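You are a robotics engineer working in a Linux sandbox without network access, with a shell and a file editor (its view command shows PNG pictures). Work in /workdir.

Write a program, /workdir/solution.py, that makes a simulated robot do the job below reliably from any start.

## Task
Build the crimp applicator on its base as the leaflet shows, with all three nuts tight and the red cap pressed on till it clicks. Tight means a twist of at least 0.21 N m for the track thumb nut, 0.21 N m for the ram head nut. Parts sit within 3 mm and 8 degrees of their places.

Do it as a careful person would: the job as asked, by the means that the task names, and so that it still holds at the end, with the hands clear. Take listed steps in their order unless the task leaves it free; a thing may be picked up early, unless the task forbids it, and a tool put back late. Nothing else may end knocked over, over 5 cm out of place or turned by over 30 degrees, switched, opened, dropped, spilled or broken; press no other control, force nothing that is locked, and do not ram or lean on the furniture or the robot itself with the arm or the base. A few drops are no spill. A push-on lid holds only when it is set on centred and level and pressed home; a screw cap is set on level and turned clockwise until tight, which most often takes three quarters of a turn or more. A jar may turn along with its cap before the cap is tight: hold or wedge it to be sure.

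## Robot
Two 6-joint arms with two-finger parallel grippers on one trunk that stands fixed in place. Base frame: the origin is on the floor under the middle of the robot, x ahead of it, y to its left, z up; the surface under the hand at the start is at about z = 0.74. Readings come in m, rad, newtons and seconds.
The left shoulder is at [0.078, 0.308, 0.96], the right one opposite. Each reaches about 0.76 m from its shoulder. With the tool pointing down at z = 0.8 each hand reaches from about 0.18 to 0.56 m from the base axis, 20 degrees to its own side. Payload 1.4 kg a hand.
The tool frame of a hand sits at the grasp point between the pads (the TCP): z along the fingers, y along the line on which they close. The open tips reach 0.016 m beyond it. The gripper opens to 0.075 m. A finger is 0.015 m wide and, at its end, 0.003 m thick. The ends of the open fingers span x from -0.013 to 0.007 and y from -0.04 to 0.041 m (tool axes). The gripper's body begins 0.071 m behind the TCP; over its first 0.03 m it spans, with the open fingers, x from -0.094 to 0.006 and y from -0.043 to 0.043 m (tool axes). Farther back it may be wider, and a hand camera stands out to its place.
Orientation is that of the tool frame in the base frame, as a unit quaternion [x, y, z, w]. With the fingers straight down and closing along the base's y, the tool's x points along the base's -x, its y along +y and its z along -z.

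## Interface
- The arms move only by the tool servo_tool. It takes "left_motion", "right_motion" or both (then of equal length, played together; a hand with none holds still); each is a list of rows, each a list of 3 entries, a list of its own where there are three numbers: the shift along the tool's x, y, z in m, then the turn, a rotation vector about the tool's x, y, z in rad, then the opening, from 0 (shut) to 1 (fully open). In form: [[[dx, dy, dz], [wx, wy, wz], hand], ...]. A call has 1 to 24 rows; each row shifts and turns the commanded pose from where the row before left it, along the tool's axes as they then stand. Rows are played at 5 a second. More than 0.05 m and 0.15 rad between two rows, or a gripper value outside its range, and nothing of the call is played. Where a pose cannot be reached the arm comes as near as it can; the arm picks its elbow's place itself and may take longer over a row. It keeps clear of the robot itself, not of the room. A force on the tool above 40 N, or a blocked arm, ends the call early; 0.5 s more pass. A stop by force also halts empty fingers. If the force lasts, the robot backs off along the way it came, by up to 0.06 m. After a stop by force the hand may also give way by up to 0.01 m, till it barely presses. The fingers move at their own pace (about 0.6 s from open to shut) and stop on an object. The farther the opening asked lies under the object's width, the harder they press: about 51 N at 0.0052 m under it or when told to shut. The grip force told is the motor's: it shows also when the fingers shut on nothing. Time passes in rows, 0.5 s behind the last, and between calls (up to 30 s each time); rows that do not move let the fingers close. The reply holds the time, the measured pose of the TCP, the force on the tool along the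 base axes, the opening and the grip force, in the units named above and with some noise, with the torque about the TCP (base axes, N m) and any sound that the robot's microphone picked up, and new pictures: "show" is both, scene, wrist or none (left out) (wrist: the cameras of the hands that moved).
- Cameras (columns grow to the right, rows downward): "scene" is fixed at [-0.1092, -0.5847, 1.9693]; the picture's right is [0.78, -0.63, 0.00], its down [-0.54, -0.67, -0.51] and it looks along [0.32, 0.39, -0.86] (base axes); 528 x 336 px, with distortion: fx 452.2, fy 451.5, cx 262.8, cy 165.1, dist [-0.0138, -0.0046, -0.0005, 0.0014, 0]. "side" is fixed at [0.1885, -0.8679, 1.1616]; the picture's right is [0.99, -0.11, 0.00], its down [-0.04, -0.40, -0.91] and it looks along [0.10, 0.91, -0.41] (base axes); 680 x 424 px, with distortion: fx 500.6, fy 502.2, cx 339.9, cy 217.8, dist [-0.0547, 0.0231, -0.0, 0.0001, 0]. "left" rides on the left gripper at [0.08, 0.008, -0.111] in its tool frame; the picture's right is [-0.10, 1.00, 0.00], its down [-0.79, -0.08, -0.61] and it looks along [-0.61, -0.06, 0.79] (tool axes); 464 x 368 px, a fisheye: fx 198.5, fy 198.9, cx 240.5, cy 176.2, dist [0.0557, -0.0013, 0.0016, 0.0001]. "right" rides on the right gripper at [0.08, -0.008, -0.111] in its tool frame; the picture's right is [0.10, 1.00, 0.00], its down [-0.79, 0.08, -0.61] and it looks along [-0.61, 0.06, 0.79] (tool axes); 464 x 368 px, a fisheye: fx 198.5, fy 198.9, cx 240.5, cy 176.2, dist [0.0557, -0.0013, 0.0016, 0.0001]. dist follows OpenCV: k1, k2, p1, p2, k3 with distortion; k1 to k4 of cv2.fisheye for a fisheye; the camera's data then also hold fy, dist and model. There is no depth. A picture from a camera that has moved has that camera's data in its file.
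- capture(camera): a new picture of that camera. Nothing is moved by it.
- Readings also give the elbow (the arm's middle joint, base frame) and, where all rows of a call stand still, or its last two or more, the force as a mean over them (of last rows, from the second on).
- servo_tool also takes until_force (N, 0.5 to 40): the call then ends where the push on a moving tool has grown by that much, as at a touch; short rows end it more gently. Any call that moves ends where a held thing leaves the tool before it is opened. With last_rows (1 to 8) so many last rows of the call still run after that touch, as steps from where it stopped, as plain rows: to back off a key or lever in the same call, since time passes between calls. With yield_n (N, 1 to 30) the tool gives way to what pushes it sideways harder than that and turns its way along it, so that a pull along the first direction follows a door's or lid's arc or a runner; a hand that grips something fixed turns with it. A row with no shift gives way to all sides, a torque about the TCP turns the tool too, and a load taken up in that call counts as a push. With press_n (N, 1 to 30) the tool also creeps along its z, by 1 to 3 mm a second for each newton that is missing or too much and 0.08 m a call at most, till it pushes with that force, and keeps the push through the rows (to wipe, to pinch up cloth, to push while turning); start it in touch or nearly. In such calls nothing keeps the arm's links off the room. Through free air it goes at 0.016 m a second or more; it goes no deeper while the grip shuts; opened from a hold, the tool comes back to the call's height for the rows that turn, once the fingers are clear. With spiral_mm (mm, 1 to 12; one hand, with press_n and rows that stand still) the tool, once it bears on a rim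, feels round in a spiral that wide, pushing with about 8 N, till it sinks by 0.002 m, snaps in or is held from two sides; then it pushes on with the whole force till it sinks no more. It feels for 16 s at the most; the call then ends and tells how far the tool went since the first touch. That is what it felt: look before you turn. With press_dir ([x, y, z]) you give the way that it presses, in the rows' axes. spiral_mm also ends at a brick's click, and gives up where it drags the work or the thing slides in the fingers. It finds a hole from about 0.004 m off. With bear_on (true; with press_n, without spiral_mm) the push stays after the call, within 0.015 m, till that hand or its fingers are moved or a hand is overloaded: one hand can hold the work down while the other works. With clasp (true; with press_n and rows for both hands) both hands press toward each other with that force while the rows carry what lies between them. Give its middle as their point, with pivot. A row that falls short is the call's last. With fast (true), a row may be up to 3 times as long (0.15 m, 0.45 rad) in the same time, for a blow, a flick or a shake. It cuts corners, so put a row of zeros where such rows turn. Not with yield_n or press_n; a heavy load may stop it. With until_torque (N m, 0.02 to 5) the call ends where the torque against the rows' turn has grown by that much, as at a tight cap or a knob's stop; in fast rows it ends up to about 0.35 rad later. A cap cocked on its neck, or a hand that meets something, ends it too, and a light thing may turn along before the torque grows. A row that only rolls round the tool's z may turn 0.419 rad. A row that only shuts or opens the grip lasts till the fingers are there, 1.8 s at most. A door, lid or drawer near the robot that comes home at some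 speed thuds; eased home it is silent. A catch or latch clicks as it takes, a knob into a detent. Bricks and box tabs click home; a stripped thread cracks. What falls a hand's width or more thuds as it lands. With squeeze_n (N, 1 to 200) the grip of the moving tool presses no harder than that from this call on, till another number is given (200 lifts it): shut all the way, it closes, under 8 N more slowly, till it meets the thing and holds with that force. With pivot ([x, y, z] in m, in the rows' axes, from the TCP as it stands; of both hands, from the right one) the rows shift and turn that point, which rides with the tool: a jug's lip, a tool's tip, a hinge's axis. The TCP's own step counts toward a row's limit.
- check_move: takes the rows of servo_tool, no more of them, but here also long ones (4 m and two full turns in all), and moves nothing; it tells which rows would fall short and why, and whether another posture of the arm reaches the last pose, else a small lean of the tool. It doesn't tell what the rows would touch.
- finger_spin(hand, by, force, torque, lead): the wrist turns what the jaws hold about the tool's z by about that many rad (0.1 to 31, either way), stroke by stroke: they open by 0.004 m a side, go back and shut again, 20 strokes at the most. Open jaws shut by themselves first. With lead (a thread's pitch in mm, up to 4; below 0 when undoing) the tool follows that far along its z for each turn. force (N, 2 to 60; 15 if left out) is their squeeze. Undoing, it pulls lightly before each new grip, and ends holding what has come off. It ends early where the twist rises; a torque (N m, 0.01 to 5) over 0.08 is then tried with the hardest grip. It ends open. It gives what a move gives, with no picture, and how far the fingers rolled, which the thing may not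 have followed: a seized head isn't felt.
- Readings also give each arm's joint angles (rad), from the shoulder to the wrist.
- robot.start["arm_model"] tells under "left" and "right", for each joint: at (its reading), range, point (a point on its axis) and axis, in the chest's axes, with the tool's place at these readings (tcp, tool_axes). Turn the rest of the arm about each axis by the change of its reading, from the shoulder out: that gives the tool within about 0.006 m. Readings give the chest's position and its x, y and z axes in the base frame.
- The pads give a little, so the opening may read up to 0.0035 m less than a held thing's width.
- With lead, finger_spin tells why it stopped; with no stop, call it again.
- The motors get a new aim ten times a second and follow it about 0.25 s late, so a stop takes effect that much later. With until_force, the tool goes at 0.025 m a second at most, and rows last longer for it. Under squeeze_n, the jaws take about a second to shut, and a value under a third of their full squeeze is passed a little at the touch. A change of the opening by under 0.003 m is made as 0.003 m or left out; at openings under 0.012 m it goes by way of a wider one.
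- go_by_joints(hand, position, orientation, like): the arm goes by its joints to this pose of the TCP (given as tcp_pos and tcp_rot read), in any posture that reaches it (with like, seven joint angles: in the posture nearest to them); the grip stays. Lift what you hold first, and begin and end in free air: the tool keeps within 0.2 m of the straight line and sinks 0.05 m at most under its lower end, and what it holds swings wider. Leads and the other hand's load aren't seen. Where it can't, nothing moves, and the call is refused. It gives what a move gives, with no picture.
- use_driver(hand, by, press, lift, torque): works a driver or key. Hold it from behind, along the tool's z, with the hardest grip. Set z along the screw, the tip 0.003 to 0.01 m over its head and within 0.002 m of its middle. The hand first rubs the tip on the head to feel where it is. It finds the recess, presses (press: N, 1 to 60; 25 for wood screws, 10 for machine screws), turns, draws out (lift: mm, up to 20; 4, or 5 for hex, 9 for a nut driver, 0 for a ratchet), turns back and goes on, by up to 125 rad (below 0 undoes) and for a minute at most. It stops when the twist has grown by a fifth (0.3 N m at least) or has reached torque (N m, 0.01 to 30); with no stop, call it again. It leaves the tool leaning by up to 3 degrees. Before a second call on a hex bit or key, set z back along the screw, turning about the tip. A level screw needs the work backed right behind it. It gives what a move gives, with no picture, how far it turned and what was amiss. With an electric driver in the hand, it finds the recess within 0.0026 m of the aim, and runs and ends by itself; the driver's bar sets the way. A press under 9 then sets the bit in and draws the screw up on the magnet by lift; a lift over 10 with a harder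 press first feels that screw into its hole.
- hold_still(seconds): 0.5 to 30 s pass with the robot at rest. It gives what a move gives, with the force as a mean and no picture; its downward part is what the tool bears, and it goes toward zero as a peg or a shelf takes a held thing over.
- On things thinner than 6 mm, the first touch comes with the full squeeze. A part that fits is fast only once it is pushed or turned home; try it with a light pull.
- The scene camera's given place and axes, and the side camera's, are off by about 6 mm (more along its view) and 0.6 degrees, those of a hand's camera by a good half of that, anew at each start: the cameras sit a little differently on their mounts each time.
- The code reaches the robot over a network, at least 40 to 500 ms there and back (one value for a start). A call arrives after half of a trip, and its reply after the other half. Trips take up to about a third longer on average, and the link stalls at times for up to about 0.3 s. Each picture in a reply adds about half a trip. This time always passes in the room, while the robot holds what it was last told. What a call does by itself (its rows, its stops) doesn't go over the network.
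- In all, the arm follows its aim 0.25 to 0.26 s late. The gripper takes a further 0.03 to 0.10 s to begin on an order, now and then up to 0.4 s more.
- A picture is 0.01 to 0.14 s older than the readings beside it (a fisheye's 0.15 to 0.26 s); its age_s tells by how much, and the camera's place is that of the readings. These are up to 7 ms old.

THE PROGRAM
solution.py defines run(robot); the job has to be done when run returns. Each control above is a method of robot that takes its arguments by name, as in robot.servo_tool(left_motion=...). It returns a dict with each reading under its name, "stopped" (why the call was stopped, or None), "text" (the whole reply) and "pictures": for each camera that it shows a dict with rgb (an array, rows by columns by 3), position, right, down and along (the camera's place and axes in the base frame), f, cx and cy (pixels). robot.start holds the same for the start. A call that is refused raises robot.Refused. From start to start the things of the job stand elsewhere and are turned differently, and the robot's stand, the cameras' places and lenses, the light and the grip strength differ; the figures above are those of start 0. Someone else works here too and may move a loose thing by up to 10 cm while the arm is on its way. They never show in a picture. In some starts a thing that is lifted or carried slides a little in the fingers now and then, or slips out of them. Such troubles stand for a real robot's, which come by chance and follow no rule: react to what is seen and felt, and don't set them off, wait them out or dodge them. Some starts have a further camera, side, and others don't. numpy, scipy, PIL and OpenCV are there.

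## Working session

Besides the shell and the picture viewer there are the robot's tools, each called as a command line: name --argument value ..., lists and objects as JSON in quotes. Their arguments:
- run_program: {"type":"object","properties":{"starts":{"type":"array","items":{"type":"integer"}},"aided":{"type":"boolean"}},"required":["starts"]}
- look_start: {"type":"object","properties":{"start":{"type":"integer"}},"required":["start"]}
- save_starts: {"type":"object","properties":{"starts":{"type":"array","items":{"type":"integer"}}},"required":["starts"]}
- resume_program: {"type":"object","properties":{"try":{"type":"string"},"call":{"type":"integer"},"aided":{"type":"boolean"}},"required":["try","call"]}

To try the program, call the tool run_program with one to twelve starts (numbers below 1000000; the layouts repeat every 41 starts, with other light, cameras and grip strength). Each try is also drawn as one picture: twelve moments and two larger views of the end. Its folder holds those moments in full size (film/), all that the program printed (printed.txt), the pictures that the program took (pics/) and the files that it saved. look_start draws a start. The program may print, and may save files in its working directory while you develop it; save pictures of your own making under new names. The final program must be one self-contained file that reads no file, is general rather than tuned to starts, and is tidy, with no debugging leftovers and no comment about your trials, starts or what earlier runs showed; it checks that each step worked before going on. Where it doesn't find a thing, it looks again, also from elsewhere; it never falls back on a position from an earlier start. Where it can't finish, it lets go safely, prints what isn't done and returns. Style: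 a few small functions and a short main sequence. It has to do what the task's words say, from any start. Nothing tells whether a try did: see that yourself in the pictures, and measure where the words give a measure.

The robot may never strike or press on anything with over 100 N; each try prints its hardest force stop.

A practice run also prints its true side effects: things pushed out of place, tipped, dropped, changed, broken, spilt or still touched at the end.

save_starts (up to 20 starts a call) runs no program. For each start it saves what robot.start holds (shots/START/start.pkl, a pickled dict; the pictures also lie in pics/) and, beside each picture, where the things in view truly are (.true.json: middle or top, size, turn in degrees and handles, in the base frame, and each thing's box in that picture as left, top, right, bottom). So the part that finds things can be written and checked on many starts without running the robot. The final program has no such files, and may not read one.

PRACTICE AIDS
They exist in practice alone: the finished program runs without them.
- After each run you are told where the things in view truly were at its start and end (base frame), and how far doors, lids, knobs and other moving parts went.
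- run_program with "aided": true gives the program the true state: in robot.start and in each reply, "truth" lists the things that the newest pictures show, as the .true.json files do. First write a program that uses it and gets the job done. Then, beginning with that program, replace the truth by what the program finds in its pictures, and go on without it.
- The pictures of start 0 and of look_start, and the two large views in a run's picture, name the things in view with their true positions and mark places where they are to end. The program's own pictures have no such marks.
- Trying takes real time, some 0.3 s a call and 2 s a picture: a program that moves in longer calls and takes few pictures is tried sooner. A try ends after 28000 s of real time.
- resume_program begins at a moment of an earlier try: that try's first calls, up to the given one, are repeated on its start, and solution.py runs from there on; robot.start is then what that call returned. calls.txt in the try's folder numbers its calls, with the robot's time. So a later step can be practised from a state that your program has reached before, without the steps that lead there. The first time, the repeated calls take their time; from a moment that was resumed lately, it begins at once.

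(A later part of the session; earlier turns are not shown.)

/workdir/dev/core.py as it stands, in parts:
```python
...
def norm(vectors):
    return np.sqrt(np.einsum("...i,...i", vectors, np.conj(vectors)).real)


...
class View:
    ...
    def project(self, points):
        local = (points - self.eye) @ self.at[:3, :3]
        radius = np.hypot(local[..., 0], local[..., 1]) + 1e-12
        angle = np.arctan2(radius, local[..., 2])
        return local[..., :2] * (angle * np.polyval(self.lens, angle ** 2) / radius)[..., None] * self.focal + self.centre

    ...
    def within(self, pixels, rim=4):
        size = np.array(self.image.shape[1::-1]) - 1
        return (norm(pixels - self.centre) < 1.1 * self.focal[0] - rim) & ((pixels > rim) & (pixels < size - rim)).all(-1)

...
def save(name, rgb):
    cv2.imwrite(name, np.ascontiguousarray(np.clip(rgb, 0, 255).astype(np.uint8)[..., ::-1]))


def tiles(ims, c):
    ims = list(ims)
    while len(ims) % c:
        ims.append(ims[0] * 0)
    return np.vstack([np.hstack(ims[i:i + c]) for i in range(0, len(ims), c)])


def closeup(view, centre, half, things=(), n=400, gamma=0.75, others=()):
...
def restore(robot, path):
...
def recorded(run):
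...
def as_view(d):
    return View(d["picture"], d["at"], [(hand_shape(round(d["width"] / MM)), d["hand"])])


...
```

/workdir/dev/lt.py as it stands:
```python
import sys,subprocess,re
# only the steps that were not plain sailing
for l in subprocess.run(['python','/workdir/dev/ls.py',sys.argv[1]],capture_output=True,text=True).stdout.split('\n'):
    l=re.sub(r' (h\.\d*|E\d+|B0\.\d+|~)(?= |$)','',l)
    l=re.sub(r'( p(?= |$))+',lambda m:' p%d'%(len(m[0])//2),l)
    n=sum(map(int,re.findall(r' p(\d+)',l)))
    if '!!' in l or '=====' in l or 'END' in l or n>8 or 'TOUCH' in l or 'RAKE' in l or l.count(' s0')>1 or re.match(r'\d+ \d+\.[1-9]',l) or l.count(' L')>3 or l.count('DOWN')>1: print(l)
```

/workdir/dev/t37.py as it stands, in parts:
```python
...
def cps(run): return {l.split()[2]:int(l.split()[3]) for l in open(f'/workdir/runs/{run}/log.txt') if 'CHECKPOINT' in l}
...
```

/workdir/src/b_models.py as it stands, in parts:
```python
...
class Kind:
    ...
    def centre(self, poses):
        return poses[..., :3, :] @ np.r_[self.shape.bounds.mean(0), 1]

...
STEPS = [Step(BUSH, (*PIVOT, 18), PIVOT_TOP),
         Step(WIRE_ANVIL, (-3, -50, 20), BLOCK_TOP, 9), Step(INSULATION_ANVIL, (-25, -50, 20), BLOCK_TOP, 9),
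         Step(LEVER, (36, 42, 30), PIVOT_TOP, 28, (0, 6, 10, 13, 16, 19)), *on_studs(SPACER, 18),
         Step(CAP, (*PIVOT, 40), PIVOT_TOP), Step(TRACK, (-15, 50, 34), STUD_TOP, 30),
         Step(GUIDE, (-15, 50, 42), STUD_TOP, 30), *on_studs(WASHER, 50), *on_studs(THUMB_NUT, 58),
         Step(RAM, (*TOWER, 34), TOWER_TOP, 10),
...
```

```bash
cd /workdir; python dev/lt.py 049 | cut -c1-400 | grep -v "^$" | head -70
```

```text
===== 049_start25
412 7.0 feed track: ex.43/.75 pl7.1[R] hv.38/.60 !!the fingers missed their hold
433 7.1 feed track: ex.34/.76 pl7.1[L] hv.38/.71 p1 L-3.1 s0.42/0.30
1087 16.0 wire dial: ex.55/.80 pl2.8[R] hv.62/.87 p11 L-1.3 s0.41/0.28
1478 END
===== 049_start27
277 1.0 wire anvil: ex.51/.71 pl23.5[RL] hv.59/.87 !!the right arm can't reach there
297 1.1 wire anvil: DOWN ex.61/.70 pl14.4[RR] hv.56/.62 DOWN ex.58/.71 pl7.4[R] hv.61/.87 TOUCH !!the fingers missed their hold
354 1.2 wire anvil: ex.61/.75 pl10.2[R] hv.63/.87 TOUCH !!the fingers missed their hold
372 1.3 wire anvil: ex.60/.71 pl16.2[RL] hv.58/.64 DOWN ex.61/.78 pl9.3[L] hv.82/.94 p1 s0.57/0.34
1211 15.0 insulation crimper: ex.35/.61 pl2.2[R] hv.4/.51 p3 L0.1 s0.42/0.52 s0.41/0.41
1494 END
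===== 049_start41
237 1.0 wire anvil: ex.42/.59 RAKE hv.47/.59 ex.23/.26 !!the wire anvil is not where it was
265 1.1 wire anvil: ex.47/.72 pl23.0[RLL] hv.5/.65 DOWN ex.47/.72 pl13.9[LL] hv.66/.74 DOWN ex.60/.82 pl5.8[L] hv.58/.71 p1 s0.45/0.32
1019 15.0 insulation crimper: ex.55/.76 pl2.3[R] hv.38/.57 <stopped in row 6 (right hand): the held thing left > !!the right arm was stopped
1035 15.1 insulation crimper: ex.56/.74 pl2.6[R] hv.44/.68 p1 L0.0 s0.44/0.42
1204 19.0 head nut: ex.37/.69 pl1.3[R] hv.29/.82 <stopped in row 6 (right hand): the held thing left > !!the right arm was stopped
1222 19.1 head nut: ex.34/.64 pl1.3[R] hv.29/.80 p1 d5.5 screwr,135,t15 S6.09/3 s0.59/0.28
1413 END
===== 049_start42
329 3.0 feed lever: ex.72/.91 pl2.4[L] hv.03/.04 !!the feed lever is not under the hand
351 3.1 feed lever: ex.38/.42 !!the feed lever is not where it was
362 3.2 feed lever: ex.76/.91 pl2.9[L] hv.69/.89 p1 L-0.7 s0.62/0.45
1004 13.0 ram: ex.50/.69 pl7.3[L] hv.49/.64 p1 d1.3 p1 d2.5 p1 d2.5 p1 d2.4 p1 d2.5 p1 d2.5 p1 d2.5 p1 d2.4 p1 d1.2 p1 d2.6 p1 d2.5 p1 d2.2 p1 d1.8 p1 d2.1 p1 d2.2 p1 d1.0 p1 d2.4 p1 d0.9 p1 d2.0 p1 d2.1 p1 d2.0 p1 d1.9 p1 d0.8 p1 d1.9 !!the ram does not go in
1165 13.1 ram: p1 L19.0 L-2.6 s0.42/0.22
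1611 END
===== 049_start44
494 8.0 strip guide: ex.59/.80 pl6.4[L] hv.61/.82 p1 L12.6 L12.2 L11.6 d14.5 p2 L12.2 L-1.3 s0.51/0.36
762 12.0 thumb nut: ex.55/.81 !!the thumb nut has moved
770 12.1 thumb nut: ex.55/.84 pl1.1[L] hv.68/.86 p2 screwl,135,t15 S6.07/3 s0.44/0.19
959 13.0 ram: ex.64/.78 pl1.1[R] hv.67/.76 p9 L-0.7 s0.71/0.34
1045 15.0 insulation crimper: ex.57/.75 pl2.8[R] hv.55/.66 p11 L-0.4 s0.50/0.37
1217 19.0 head nut: ex.57/.71 pl1.9[R] hv.45/.62 p9 screwr,105,t22 S6.08/3 s0.62/0.21
1443 END
===== 049_start46
294 2.0 insulation anvil: ex.47/.54 pl1.3[R] hv.43/.44 p2 d0.9 p1 d1.3 !!the right arm can't reach there
335 2.1 insulation anvil: DOWN ex.57/.64 pl1.7[R] hv.4/.44 p5 s0.47/0.39
1003 16.0 wire dial: ex.07/.13 !!the wire dial is not where it was
1010 16.1 wire dial: ex.70/.90 pl2.9[R] hv.67/.89 p2 L0.4 s0.39/0.27
1092 17.0 insulation dial: ex.65/.88 pl4.3[R] hv.74/.88 p18 L0.6 s0.55/0.25
1435 END
===== 049_start47
274 2.0 insulation anvil: ex.41/.66 pl4.1[R] hv.54/.62 <stopped in row 8 (right hand): the held thing left > !!the part met something hard
299 2.1 insulation anvil: ex.27/.38 !!the insulation anvil is not where it was
407 2.2 insulation anvil: ex.26/.36 !!the insulation anvil is not where it was
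509 2.3 insulation anvil: ex.33/.40 !!the insulation anvil is not where it was
601 2.4 insulation anvil: ex.20/.45 pl16.2[RRL] hv.25/.42 !!the fingers missed their hold
710 2.5 insulation anvil: ex.45/.59 pl19.6[RLL] hv.39/.58 !!the right arm can't go straight there
724 2.6 insulation anvil: ex.19/.47 pl19.4[RLL] hv.36/.56 !!the fingers missed their hold
823 2.7 insulation anvil: ex.25/.24 !!the insulation anvil is not where it was
832 2.8 insulation anvil: ex.29/.22 !!the insulation anvil is not where it was
921 2.9 insulation anvil: ex.24/.33 !!the insulation anvil is not where it was
1008 2.10 insulation anvil: ex.29/.25 !!the insulation anvil is not where it was
1099 2.11 insulation anvil: ex.27/.38 !!the insulation anvil is not where it was
1192 2.12 insulation anvil: ex.53/.51 !!the insulation anvil is not where it was
1281 2.13 insulation anvil: ex.30/.35 !!the insulation anvil is not where it was
1370 END
===== 049_start7
233 1.0 wire anvil: ex.44/.73 pl17.7[RRR] hv.45/.65 DOWN ex.53/.72 pl13.5[RR] hv.66/.66 DOWN ex.62/.83 pl5.7[R] hv.48/.65 p5 s0.29/0.25
308 2.0 insulation anvil: ex.40/.68 pl1.5[R] hv.45/.50 p2 d1.8 p3 s0.40/0.34 s0.34/0.20
354 3.0 feed lever: ex.75/.90 pl10.0[LL] hv.76/.91 DOWN ex.72/.90 pl5.0[L] hv.76/.91 !!the left arm can't reach there
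404 3.1 feed lever: DOWN ex.75/.91 pl6.3[L] hv.73/.89 p1 L-1.4 s0.58/0.54
1012 15.0 insulation crimper: ex.47/.64 pl3.2[R] hv.41/.52 p11 L-1.5 s0.39/0.36
1152 18.0 guard: ex.53/.82 pl5.5[R] hv.63/.84 p1 L0.7 s0.25/0.40 s0.49/0.34
1427 END
```

```bash
cd /workdir; awk '/STEP 2 /{f=1} f' runs/049_start47/log.txt | cut -c1-230 | head -120
```

```text
 274 STEP 2 insulation anvil attempt 0
 284   choices 36 [(1.27, 0.41, 0.66, 'L', 0), (1.26, 0.4, 0.66, 'L', 0), (1.26, 0.4, 0.66, 'L', 0), (1.26, 0.4, 0.66, 'L', 0)]
 284   examined insulation anvil 0.41 like 0.66 152 moved 2.9 True TRUTH d [-2.4 -1.8  0. ] tilt 0/0
 284 plan insulation anvil share 0.0 lean 0 4.1 [('right', 1, 1, -22.5, 0, [0.46, 0.07, 0.76], [0.0, 0.0, 1.0])]
 287   hover 0.54 like 0.62 78 [-0.16  1.32  0.71 -0.06  0.04 -0.58]
 288    reach [ 0.27 -1.52  0.59  0.21 -0.02 -0.05] [ 0.1 -0.2 -0.6]
 289   shut [ 0.25 -1.29  0.55  0.14 -0.03 -0.02] width 17.2 of 18.0
 290   held 0.47 like 0.57 53 [-0.57  0.   -0.39  0.12  0.7   0.02]
 291   lifted [ 0.73  0.04 37.7  -0.   -0.36  0.01] [ 0.2  0.1 -0.9] w 17.2
 295   base 0.42 681 [-0.03 -0.01  0.13  0.08 -0.31  0.15]
 295   held 0.46 like 0.36 52 [-0.27 -0.09  0.08  0.02 -0.54 -0.14]
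 295   TRUE error [ 2.03 -0.35  0.13]
 297   base 0.42 657 [-0.23 -1.39  0.41  0.1  -0.19  0.04]
 297   slid? 0.38/0.61 0.38/0.61 [-0.2  -0.01 -0.37 -0.02 -0.81  0.31]
 297   held 0.38 like 0.61 51 [-0.33  0.02  0.11 -0.15 -0.23  0.19]
 297   TRUE error [ 1.64 -0.65 -0.45]
 298 stopped: stopped in row 8 (right hand): the held thing left the tool; the commanded pose is now the measured one []
 299 TROUBLE the part met something hard 
 299 STEP 2 insulation anvil attempt 1
 306 search 0.47989243112748525 0.6003698845784835 741 [0.49 0.12 0.74]
 320 board 0.725874164657034 [ 0.08 -0.14  0.    0.    0.    0.03]
 334 board 0.4235761098075214 [-0.11 -1.39  0.   -0.   -0.   -0.06]
 363 parts feed lever 0.99 [11,409] t2 | track spacer 1.03 [12,175] t3 | track spacer 0.72 [-209,248] t6 | red cap 1.13 [90,97] t0 | feed track 0.93 [-148,334] t0 | strip guide 0.97 [-79,334] t2 | drag washer 1.07 [-91,178] t0 | d
 397 parts insulation anvil 0.44 [76,-164] t90
 407   choices 44 [(0.79, 0.27, 0.38, 'L', 90), (0.79, 0.27, 0.38, 'L', 90), (0.79, 0.27, 0.38, 'L', 90), (0.79, 0.27, 0.38, 'L', 90)]
 407   examined insulation anvil 0.27 like 0.38 144 moved 2.8 True TRUTH d [  95.5 -112.2  -29.1] tilt 35/90
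 407 TROUBLE the insulation anvil is not where it was 
 407 STEP 2 insulation anvil attempt 2
 414 search 0.47998793582749416 0.5750069566952285 744 [0.49 0.12 0.74]
 428 board 0.7267781259851553 [-0.12  0.12 -0.   -0.   -0.    0.01]
 444 board 0.4314655438712256 [-0.21  0.79 -0.    0.    0.01  0.01]
 462 parts feed lever 1.02 [11,408] t0 | track spacer 1.02 [12,174] t3 | track spacer 0.76 [-207,246] t90 | red cap 1.12 [90,97] t1 | feed track 0.92 [-149,334] t0 | strip guide 0.98 [-79,335] t2 | drag washer 1.07 [-91,178] t0 | 
 495 parts insulation anvil 0.41 [73,-370] t90
 508   choices 46 [(0.71, 0.26, 0.36, 'f', 107), (0.7, 0.25, 0.36, 'f', 112), (0.69, 0.24, 0.36, 'f', 102), (0.67, 0.23, 0.36, 'f', 106)]
 508   examined insulation anvil 0.26 like 0.36 133 moved 8.6 False TRUTH d [  98.2 -311.4  -23.9] tilt 35/108
 509 TROUBLE the insulation anvil is not where it was 
 509 STEP 2 insulation anvil attempt 3
 515 search 0.45402866590714325 0.5714957534625966 744 [0.49 0.12 0.74]
 529 board 0.7170810025422225 [-0.03 -0.02  0.    0.    0.    0.03]
 545 board 0.42902343031536155 [ 0.16  0.25 -0.    0.    0.    0.06]
 562 parts feed lever 1.04 [11,409] t1 | track spacer 1.05 [12,176] t7 | track spacer 0.72 [-209,248] t6 | red cap 1.14 [90,98] t1 | feed track 0.96 [-149,334] t0 | strip guide 0.95 [-79,335] t2 | drag washer 1.08 [-91,179] t0 | d
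 591 parts insulation anvil 0.43 [80,-400] t92
 601   choices 44 [(0.85, 0.33, 0.4, 'L', 90), (0.83, 0.28, 0.43, 'L', 90), (0.83, 0.28, 0.43, 'L', 90), (0.83, 0.28, 0.43, 'L', 90)]
 601   examined insulation anvil 0.33 like 0.40 131 moved 13.4 True TRUTH d [  80.3 -348.4  -28.9] tilt 35/90
 601 TROUBLE the insulation anvil is not where it was 
 601 STEP 2 insulation anvil attempt 4
 607 search 0.46656799869764853 0.5834295285628146 745 [0.48 0.12 0.74]
 621 board 0.7255462238422274 [ 0.01  0.    0.01 -0.    0.   -0.04]
 637 board 0.4230654462241059 [ 0.12  0.05 -0.01 -0.01  0.   -0.03]
 660 parts feed lever 1.03 [11,409] t0 | track spacer 1.03 [12,174] t0 | track spacer 0.77 [-207,246] t89 | red cap 1.13 [90,97] t7 | feed track 0.94 [-149,334] t0 | strip guide 0.97 [-79,334] t0 | drag washer 1.07 [-91,178] t0 | 
 689 parts insulation anvil 0.40 [73,-344] t90
 700   choices 48 [(0.77, 0.2, 0.45, 'L', 89), (0.76, 0.19, 0.45, 'L', 90), (0.76, 0.28, 0.46, 'f', 80), (0.76, 0.2, 0.44, 'L', 90)]
 700   examined insulation anvil 0.20 like 0.45 132 moved 19.6 True TRUTH d [ 100.9 -276.5  -24.1] tilt 35/90
 702 plan insulation anvil share 0.0 lean 0 16.2 [('right', 0, 1, 90.0, 0, [0.34, -0.24, 0.76], [0.0, 1.0, 0.0]), ('right', 0, 1, -52.5, 0, [0.36, 0.23, 0.74], [0.0, 0.0, 1.0]), ('left', 0, 2, 0.0, 0, [0.46, 0.07, 0.76], [0.0, 0.0
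 707   hover 0.25 like 0.42 58 [ 7.38  0.91 -0.12  0.01 -0.33  0.2 ]
 709    reach [-0.67 -0.48  1.55  0.08  0.2   0.13] [-0.9 -0.4  0.5]
 709    reach [-0.87 -0.22  0.38  0.03  0.06  0.08] [2.8 0.2 0. ]
 709   shut [-1.66 -0.58 -1.21  0.2  -0.2   0.08] width 0.0 of 8.0
 710 TROUBLE the fingers missed their hold 
 710 STEP 2 insulation anvil attempt 5
 717   choices 42 [(0.79, 0.45, 0.59, 'f', 107), (0.77, 0.43, 0.58, 'f', 106), (0.77, 0.42, 0.53, 'f', 87), (0.77, 0.41, 0.53, 'f', 87)]
 717   examined insulation anvil 0.45 like 0.59 77 moved 23.1 False TRUTH d [  98.8 -254.6  -26.4] tilt 35/107
 720 plan insulation anvil share 0.9 lean 0 19.6 [('right', 0, 1, -112.5, 0, [0.32, 0.02, 0.75], [0.0, 1.0, 0.0]), ('left', 0, 2, 37.5, 0, [0.36, 0.23, 0.74], [0.0, 0.0, 1.0]), ('left', 0, 1, 0.0, 0, [0.46, 0.07, 0.76], [0.0, 0.0,
 723   hover 0.39 like 0.58 70 [ 2.42  0.45  0.3  -0.01  7.37 -0.8 ]
 724 TROUBLE the right arm can't go straight there 
 724 STEP 2 insulation anvil attempt 6
 730 search 0.4841474944238479 0.589779847420302 745 [0.48 0.12 0.74]
 745 board 0.7277373613924164 [-0.13  0.16 -0.    0.   -0.    0.03]
 759 board 0.4209543908449197 [ 0.32 -0.03  0.    0.    0.    0.09]
 775 parts feed lever 0.99 [11,408] t0 | track spacer 1.03 [12,174] t4 | track spacer 0.74 [-207,248] t89 | red cap 1.11 [90,97] t1 | feed track 0.97 [-149,334] t0 | strip guide 0.99 [-79,335] t5 | drag washer 1.07 [-91,178] t0 | 
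 804 parts insulation anvil 0.42 [74,-347] t90
 815   choices 48 [(0.76, 0.19, 0.47, 'L', 90), (0.75, 0.18, 0.47, 'L', 90), (0.74, 0.17, 0.47, 'L', 89), (0.73, 0.27, 0.44, 'f', 94)]
 815   examined insulation anvil 0.19 like 0.47 137 moved 27.6 True TRUTH d [ 100.4 -270.2  -24. ] tilt 35/90
 817 plan insulation anvil share 0.0 lean 0 19.4 [('right', 0, 1, -97.5, 0, [0.32, 0.02, 0.75], [0.0, 1.0, 0.0]), ('left', 0, 2, 37.5, 0, [0.36, 0.23, 0.74], [0.0, 0.0, 1.0]), ('left', 0, 1, -7.5, 0, [0.46, 0.07, 0.76], [0.0, 0.0,
 821   hover 0.36 like 0.56 64 [ 1.27  0.1  -0.1   0.    0.08  1.16]
 822    reach [ 1.3   1.35  1.75 -0.01  0.12  0.03] [-3.6 -1.7  0.3]
 822    reach [0.94 0.11 0.79 0.09 0.07 0.03] [-1.7 -0.7  0.7]
 822   shut [ 0.05 -0.26  0.09 -0.12 -0.22  0.01] width 0.0 of 8.0
 823 TROUBLE the fingers missed their hold 
 823 STEP 2 insulation anvil attempt 7
 832   choices 42 [(0.56, 0.25, 0.24, 'f', 107), (0.54, 0.24, 0.23, 'f', 109), (0.54, 0.24, 0.23, 'f', 113), (0.52, 0.24, 0.21, 'f', 108)]
 832   examined insulation anvil 0.25 like 0.24 131 moved 18.8 False TRUTH d [ 113.3 -261.4  -35.9] tilt 35/108
 832 TROUBLE the insulation anvil is not where it was 
 832 STEP 2 insulation anvil attempt 8
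 838 search 0.47953404167226477 0.6076765699616706 746 [0.49 0.12 0.74]
 852 board 0.7276833420898574 [ 0.02  0.13 -0.    0.   -0.   -0.03]
 866 board 0.42553636675856615 [-0.16  0.03 -0.   -0.   -0.   -0.06]
 881 parts feed lever 1.01 [11,409] t0 | track spacer 1.01 [11,175] t1 | track spacer 0.74 [-207,248] t90 | red cap 1.11 [90,97] t0 | feed track 0.97 [-149,334] t0 | strip guide 0.98 [-79,335] t3 | drag washer 1.07 [-91,178] t0 | 
 910 parts insulation anvil 0.40 [75,-351] t90
 920   choices 44 [(0.52, 0.29, 0.22, 'f', 85), (0.52, 0.23, 0.22, 'L', 89), (0.51, 0.16, 0.34, 'L', 89), (0.51, 0.23, 0.21, 'L', 89)]
 920   examined insulation anvil 0.29 like 0.22 99 moved 2.6 False TRUTH d [  91.5 -288.3  -31. ] tilt 35/86
 921 TROUBLE the insulation anvil is not where it was 
 921 STEP 2 insulation anvil attempt 9
 927 search 0.4778165278932956 0.5897979941144086 745 [0.49 0.12 0.74]
 941 board 0.7298254128125041 [-0.06 -0.19  0.   -0.    0.   -0.02]
 956 board 0.41985939518947135 [-0.18 -0.39 -0.    0.01 -0.    0.03]
 972 parts feed lever 0.99 [11,408] t0 | track spacer 1.04 [13,174] t6 | track spacer 0.81 [-207,247] t88 | red cap 1.11 [91,96] t0 | feed track 0.93 [-149,334] t0 | strip guide 0.95 [-79,335] t3 | drag washer 1.08 [-91,178] t0 | 
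 998 parts insulation anvil 0.41 [74,-334] t90
1008   choices 48 [(0.61, 0.24, 0.33, 'f', 27), (0.61, 0.25, 0.31, 'f', 28), (0.6, 0.25, 0.31, 'f', 27), (0.6, 0.23, 0.33, 'f', 31)]
1008   examined insulation anvil 0.24 like 0.33 149 moved 8.9 False TRUTH d [  93.2 -298.   -16. ] tilt 35/28
1008 TROUBLE the insulation anvil is not where it was 
1008 STEP 2 insulation anvil attempt 10
1015 search 0.4726680461692306 0.5784801508756292 745 [0.49 0.12 0.74]
1029 board 0.7288310182629372 [0.07 0.11 0.   0.   0.   0.04]
1043 board 0.417554252995279 [ 0.38  0.19  0.   -0.01  0.01 -0.06]
1060 parts feed lever 1.01 [11,409] t0 | track spacer 1.03 [11,175] t3 | track spacer 0.77 [-207,247] t91 | red cap 1.12 [90,96] t5 | feed track 0.92 [-149,334] t0 | strip guide 0.95 [-79,334] t1 | drag washer 1.07 [-91,178] t0 | 
1088 parts insulation anvil 0.38 [67,-276] t8
1099   choices 36 [(0.58, 0.29, 0.25, 'f', 91), (0.57, 0.28, 0.24, 'f', 96), (0.57, 0.27, 0.25, 'f', 100), (0.49, 0.28, 0.22, 'f', 106)]
1099   examined insulation anvil 0.29 like 0.25 111 moved 8.7 False TRUTH d [  92.9 -224.3  -26.3] tilt 35/91
1099 TROUBLE the insulation anvil is not where it was 
1099 STEP 2 insulation anvil attempt 11
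1106 search 0.48095994569165473 0.584269777678422 747 [0.49 0.12 0.74]
1120 board 0.7264815612188741 [ 0.22 -0.21 -0.    0.   -0.   -0.03]
1134 board 0.42095224682316845 [-0.46  0.19  0.    0.   -0.    0.04]
1151 parts feed lever 1.02 [11,409] t1 | track spacer 1.03 [12,175] t2 | track spacer 0.75 [-207,247] t88 | red cap 1.15 [90,97] t1 | feed track 0.94 [-149,334] t0 | strip guide 0.97 [-79,335] t2 | drag washer 1.07 [-91,178] t0 | 
1178 parts insulation anvil 0.37 [71,-197] t90
1192   choices 42 [(0.71, 0.27, 0.38, 'f', 72), (0.7, 0.27, 0.36, 'f', 75), (0.69, 0.27, 0.35, 'f', 73), (0.69, 0.26, 0.36, 'f', 71)]
1192   examined insulation anvil 0.27 like 0.38 134 moved 23.3 False TRUTH d [  92.5 -125.2  -25.2] tilt 35/73
1192 TROUBLE the insulation anvil is not where it was 
1192 STEP 2 insulation anvil attempt 12
```

```bash
cd /workdir; cat > dev/t61.py <<'E'
from t37 import *
run='049_start47'; R=recorded(run); c=cps(run)
bench=restore(Rb,f'/workdir/runs/{run}/cp_1.pkl')
rs=[d for d in R if d['call']>c['1']][5:45]
tgt=STEPS[2].kind.centre(bench.base@STEPS[2].seat)+[0,0,0.008]
ims=[]
for d in rs:
    v=as_view(d)
    if v.within(v.project(tgt[None]))[0] and norm(v.eye-tgt)<0.3:
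        ims.append(closeup(v,tgt,0.04,[],300)); print(d['call'],norm(v.eye-tgt))
save('/workdir/v/a.png',tiles(ims[:12],4))
print([t for t in rs[3]['truth'] if 'insulation anvil' in t['name']])
E
cd dev; OMP_NUM_THREADS=1 python t61.py; cat ../src/h_finding.py
```

```text
157 0.16144040427308076
164 0.29952770186431604
176 0.2936181334135976
179 0.2587755842191545
186 0.27182873745765157
188 0.2271809865835079
195 0.27132967316619594
199 0.29129857803509507
232 0.29399021778169837
235 0.2581490533253277
242 0.2702289524642975
248 0.26787085854847653
[{'name': 'insulation anvil', 'centre': [0.464, 0.072, 0.781], 'size': [0.018, 0.008, 0.026], 'yaw': -100.0, 'tilt': 35, 'foot_top_z': [0.765, 0.797]}]


# ---------------------------------------------------------------- finding the boards and the loose parts

SURVEY_ERROR = spread(1.2, 0.4)
CELL = np.array([1.6, 1.6, 3.0]) * MM
# Colours beside the boards', as logarithms of red to green, blue to green and green; and how far they stray.
SHADES = np.array([(1, -1, 0), (0, -1, 1), (0, 1, 0)], np.float32).T
TABLE_SHADE = np.array([-0.09, 0.07, -0.24])
COLOURS = {"gold": ((0.19, -0.8, -0.1), (0.1, 0.35, 0.8)), "orange": ((0.44, -0.48, -0.4), (0.15, 0.2, 0.7)),
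           "red": ((0.95, 0.05, -0.9), (0.35, 0.18, 0.7)), "black": ((0.02, 0, -1.1), (0.07, 0.07, 0.42)),
           "silver": ((-0.013, 0.04, 0), (0.03, 0.022, 0.55))}


def find_board(views, board, usual, others):
    low, high = usual[:2, 3] - 0.27, usual[:2, 3] + 0.27
    fits = [fit(board, guess, views, spread((8, 8, 0.1), (0.05, 0.05, 3)), others, WIDE, view_error=SURVEY_ERROR)
            for guess in patches(views, board, (1, 0, 0), low, high)[:3]]
    return max(fits, key=lambda found: found.support)


def floor_heights(bench, points):
    """How high over the table the boards and the base's plate are under these points."""
    heights = np.zeros(points.shape[:-1])
    for shape, at in bench.floor()[1:] + [(BASE, bench.base)]:
        inside = (np.abs(carry(inverse(at), points)[..., :2]) < shape.bounds[1, :2]).all(-1)
        heights[inside] = shape.corners[0][:, 2].max()
    return heights


class Evidence:
    """A view with, for each pixel, how far it sees and how like each of the colours it is."""

    def __init__(self, bench, view, screens):
        self.view, self.depths = view, view.depths(screens)
        shades = np.log(cv2.GaussianBlur(view.image, (0, 0), 0.7) + 3) @ SHADES
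        shades -= self.colour_cast(bench, shades)
        likenesses = [np.exp(-0.5 * norm((shades - mean) / stray) ** 3) for mean, stray in COLOURS.values()]
        self.colours = np.rint(255 * np.dstack(likenesses)).astype(np.uint8)

    def colour_cast(self, bench, shades):
        spots = carry(bench.first_base, np.mgrid[-0.21:0.15:0.008, -0.44:0.44:0.008, 0:1].reshape(3, -1).T)
        heights = floor_heights(bench, spots)
        pixels, weights = self.weigh((spots + heights[:, None] * UP)[None])
        seen = (weights[0] > 0.2 * weights.max()) & (heights < 10 * MM)
        return np.median(sample(shades, pixels)[0][seen] - (heights[seen, None] == 0) * TABLE_SHADE, 0) if seen.any() else 0

    def weigh(self, points):
        pixels, distances = self.view.project(points), norm(points - self.view.eye)
        return pixels, (sample(self.depths, pixels) > distances) * np.minimum(0.3 / distances, 1.3) ** 3


class Volume:
    """What the views agree on at each point of a box over the table: colours and level edges."""

    def __init__(self, bench, evidence, low, high):
        self.low, size = low, np.ceil((high - low) / CELL).astype(int)
        self.spots = low + np.moveaxis(np.indices((*size[:2], 1)), 0, -1)[:, :, 0] * CELL
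        self.floor = TABLE_Z + floor_heights(bench, self.spots)
        self.edges, colours = np.zeros(size, np.complex64), np.zeros((len(COLOURS), *size), np.uint8)
        for layer in range(size[2]):
            self.edges[..., layer], colours[..., layer] = self.layer(evidence, self.spots + layer * CELL * UP)
        self.colours = dict(zip(COLOURS, colours))

    def layer(self, evidence, points):
        edges, weights = np.zeros(points.shape[:2], np.complex64), np.full(points.shape[:2], 0.5, np.float32)
        colours = np.zeros((*points.shape[:2], len(COLOURS)), np.float32)
        for each in evidence:
            ends = np.maximum((each.view.eye - self.low + [[-0.3], [0.3]]) / CELL, 0).astype(int)
            window = slice(*ends[:, 0]), slice(*ends[:, 1])
            if points[window].size:
                pixels, weight = each.weigh(points[window])
                weight, flat = cv2.erode(weight.astype(np.float32), np.ones((3, 3))), sample(each.view.image, pixels)
                slopes = (cv2.Sobel(flat, -1, 0, 1) + 1j * cv2.Sobel(flat, -1, 1, 0)) / 8
                strength = norm(slopes) + 1e-3
                edges[window] -= weight * (slopes ** 2).sum(-1) / (strength * (strength + 12))
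                colours[window] += weight[..., None] * sample(each.colours, pixels)
                weights[window] += weight
        edges /= weights
        return edges - gaussian_filter(edges, 3), np.rint(np.moveaxis(colours, -1, 0) / weights)

    def read(self, values, points):
        index = 0
        for axis, (size, low, cell) in enumerate(zip(values.shape, self.low.tolist(), CELL.tolist())):
            index = index * size + np.clip(((points[..., axis] - low) / cell + 0.5).astype(np.int32), 0, size - 1)
        return values.take(index)

    def merits(self, look, poses):
        """How well each pose explains the pictures: the colour inside the part but not round it, and its edges."""
        merits = []
        for some in np.array_split(poses.astype(np.float32), 1 + len(poses) // 1000):
            ways = (some[:, 0, :3] - 1j * some[:, 1, :3]) @ look.tangents.T
            edges = (self.read(self.edges, carry(some, look.edges)) * ways ** 2).real.mean(1)
            merits.append(self.read(self.colours[look.colour], carry(some, look.points)) @ look.signs / 255 + 1.5 * edges)
        return np.concatenate(merits)

    def dropped(self, look, poses):
        """The poses, lowered or raised till the part touches what is under it."""
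        feet = carry(poses, look.feet)
        return raised(poses, (self.read(self.floor, feet) - feet[..., 2]).max(1))


@dataclass
class Look:
    """How a part shows from above, as points in its own frame."""
    colour: str
    points: np.ndarray  # just inside and just outside it
    signs: np.ndarray
    edges: np.ndarray
    tangents: np.ndarray
    feet: np.ndarray


@lru_cache(None)
def look_of(kind, way):
    """The look of a part that lies in one of its ways, or, with None, of what stands out of its holder."""
    shape, rng = kind.shape, np.random.default_rng(0)
    up = (UPRIGHT if way is None else kind.ways[way])[2, :3]
    bottom, sky = (shape.vertices @ up).min(), shape.bounds.mean(0) + up
    standing = way is None or kind.stands(way)
    low, high = (0.45 * shape.bounds[1, 2], 1) if standing else (bottom + 2 * MM, bottom + 45 * MM)
    points = rng.uniform(shape.bounds[0] - 5 * MM, shape.bounds[1] + 5 * MM, (20000, 3))
    points = points[(points @ up > low) & (points @ up < high)]
    depths = np.min([(points @ planes[:, :3].T + planes[:, 3]).max(1) for planes, colour in zip(shape.planes, shape.colours) if colour], 0)
    inside = points[(depths < -0.7 * MM) & (depths > -3 * MM)][:70]
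    outside = points[(depths > 2 * MM) & (depths < 4.5 * MM) & ~hidden(sky, points, shape.planes)][:80]
    edges, tangents = shape.outline(sky)
    shown = ~hidden(sky, edges, shape.planes) & (np.abs(tangents @ up) < 0.7) & (edges @ up > low) & (edges @ up < high)
    shown = rng.permutation(np.flatnonzero(shown))[:70]
    feet = shape.probes[np.argsort(shape.probes @ up)[:len(shape.probes) // 2]]
    signs = np.r_[np.full(len(inside), 1 / len(inside)), np.full(len(outside), -1 / len(outside))]
    arrays = np.vstack([inside, outside]), signs, edges[shown], tangents[shown], feet[::1 + len(feet) // 60]
    return Look(shape.colours[0], *[array.astype(np.float32) for array in arrays])


def rough_poses(volume, kind, way, allowed, count):
    """The best level poses of a part that lies so, well apart from each other."""
    look, lying = look_of(kind, way), kind.resting(np.zeros(3), kind.ways[way])
    stride, layers = (1, slice(15, None)) if kind.stands(way) else (1 + int(kind.size / 0.035), slice(12))
    inside = carry(lying, look.points[look.signs > 0])
    heart = inside[norm(inside - inside.mean(0)).argmin()] * [1, 1, 0]
    coloured = allowed & (volume.colours[look.colour][:, :, layers].max(2) > 90)
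    spots = volume.spots[::stride, ::stride][coloured[::stride, ::stride]]
    merits, poses = [], []
    for yaw in [0] if kind.is_round and abs(lying[2, 2]) > 0.9 else np.arange(0, 360, 22.5 / stride ** 0.8) * DEG:
        level = pose(spots) @ turn("z", yaw) @ pose(-heart) @ lying
        level = raised(level, volume.read(volume.floor, kind.centre(level)) - TABLE_Z)
        worths = volume.merits(look, level)
        best = np.argsort(-worths)[:800]
        poses.append(level[best])
        merits.append(worths[best])
    poses, chosen = np.vstack(poses)[np.argsort(-np.concatenate(merits))], []
    marks = kind.centre(poses) if kind.size < 0.07 else carry(poses, kind.shape.bounds).reshape(-1, 6) / 2
    while len(poses) and len(chosen) < count:
        chosen.append(poses[0])
        apart = norm(marks - marks[0]) > 12 * MM
        poses, marks = poses[apart], marks[apart]
    return chosen


def polished(volume, kind, way, at):
    """The merit of the best pose round about, in which the part may also lean, and that pose."""
    look, rng, middle = look_of(kind, way), np.random.default_rng(0), pose(kind.shape.bounds.mean(0))
    across, brood, rounds, shrink = (3.5, 30, 8, 0.8) if kind is RAM else (2.5, 12, 5, 0.7)
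    doubt = spread((across, across, 0), np.array([1, 1, 0.7]) * min(18, 1.0 / kind.size))
    steps = rng.normal(size=(42 * brood, 6)) * doubt
    for number in range(rounds):
        steps[30::3, 3:5] = 0
        leaning = nudged(nudged(at @ middle, steps * [1, 1, 1, 0, 0, 1]), steps * [0, 0, 0, 1, 1, 0])
        poses = volume.dropped(look, leaning @ inverse(middle))
        merits = volume.merits(look, poses)
        best = np.argsort(15 * kind.centre(poses)[:, 2] - merits)[:25]
        steps = np.tile(steps[best], (brood, 1))
        steps[25:] += rng.normal(size=steps[25:].shape) * doubt * 0.5 * shrink ** number
    return merits[best[0]], poses[best[0]]


def candidates(bench, evidence, volume, kind, allowed, count):
    """Merits and poses in which the views may show a part of this kind."""
    found = [polished(volume, kind, way, at) for way in range(len(kind.ways))
             for at in rough_poses(volume, kind, way, allowed, count * (1 + (kind is RAM)))]
    home = bench.boards[1] @ HOMES[kind] if kind in HOMES else None
    if home is not None and volume.read(allowed, kind.centre(home)):
        corners = carry(home, kind.shape.vertices)
        tall = Volume(bench, evidence, corners.min(0) - 15 * MM, corners.max(0) + 15 * MM)
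        about = nudged(home, np.random.default_rng(0).normal(size=(200, 6)) * spread((1.5, 1.5, 0.5), 0.5))
        found.append((tall.merits(look_of(kind, None), about).max() + 0.15, home))
    return found


def hypotheses(bench, views, parts, radius, count):
    """Merits, kinds and poses for the parts, within the radius of where they were last thought to be."""
    screens = bench.applicator() + [(HOLDERS, bench.boards[1])] + bench.lying(parts)
    evidence = [Evidence(bench, view, screens) for view in views]
    centres, margin = np.array([part.centre for part in parts]), radius + max(part.kind.size for part in parts) / 2 + 8 * MM
    height = 0.084 if any(part.kind.stands(-1) for part in parts) else 0.054
    table = bench.first_base[:3, 3] + [(-0.29, -0.64, 0), (0.2, 0.62, height)]
    volume = Volume(bench, evidence, np.maximum(centres.min(0) - margin - UP, table[0]), np.minimum(centres.max(0) + margin + UP, table[1]))
    local, found = carry(inverse(bench.first_base), volume.spots), []
    for kind in dict.fromkeys(part.kind for part in parts):
        near = np.any([norm((volume.spots - part.centre)[..., :2]) < radius + kind.size / 8 for part in parts if part.kind is kind], 0)
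        allowed = near & (local[..., 0] > -0.258) & (local[..., 0] < 0.165) & (local[..., 1] > -0.53)
        for merit, at in candidates(bench, evidence, volume, kind, allowed, count):
            others = [thing for thing in screens if thing[0] is not HOLDERS or not bench.at_home(kind, at)]
            if merit > 0.25 and not any(clash((kind.shape, at), thing) for thing in others):
                found.append((merit, kind, at))
    return sorted(found, key=lambda each: -each[0])


def clash(first, second):
    """Whether much of one thing would be inside the other, or just over or under it."""
    for (shape, at), (other, other_at) in ((first, second), (second, first)):
        points = carry(at, shape.filling)
        depths = [other.distances(carry(inverse(other_at), points + lift * MM * UP)) for lift in ((0,) if other is BASE else (-7, 0, 7))]
        if np.mean(np.min(depths, 0) < -0.5 * MM) > 0.25:
            return True
    return False


def locate(bench, views, parts, radius):
    """Gives the parts the places that together explain the views best, and their merits; 0 where there is none."""
    found = hypotheses(bench, views, parts, radius, 5) if parts else []
    for part in parts:
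        part.merit = 0
    if not found:
        return
    merits, kinds, poses = zip(*found)
    rows = [[each is kind for each in kinds] for kind in set(kinds)]
    limits = [sum(part.kind is kind for part in parts) for kind in set(kinds)]
    for i, j in itertools.combinations(range(len(found)), 2):
        near = norm(kinds[i].centre(poses[i]) - kinds[j].centre(poses[j])) < (kinds[i].size + kinds[j].size) / 2
        if near and clash((kinds[i].shape, poses[i]), (kinds[j].shape, poses[j])):
            rows.append(np.isin(np.arange(len(found)), (i, j)))
            limits.append(1)
    worths = np.array([merit ** 2 * kind.size ** 0.5 * 0.65 ** bench.times_missed(kind, at) for merit, kind, at in found])
    chosen = milp(-worths, integrality=np.ones(len(found)), bounds=(0, 1), constraints=(np.array(rows, float), 0, limits)).x > 0.5
    for merit, kind, at in itertools.compress(found, chosen):
        part = min((part for part in parts if part.kind is kind and not part.merit), key=lambda part: norm(part.centre - kind.centre(at)))
        part.at, part.merit = at, merit
        part.rivals = [(worth, there) for worth, other, there in found
                       if other is kind and there is not at and norm(kind.centre(there) - part.centre) < kind.size / 2][:5]
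```

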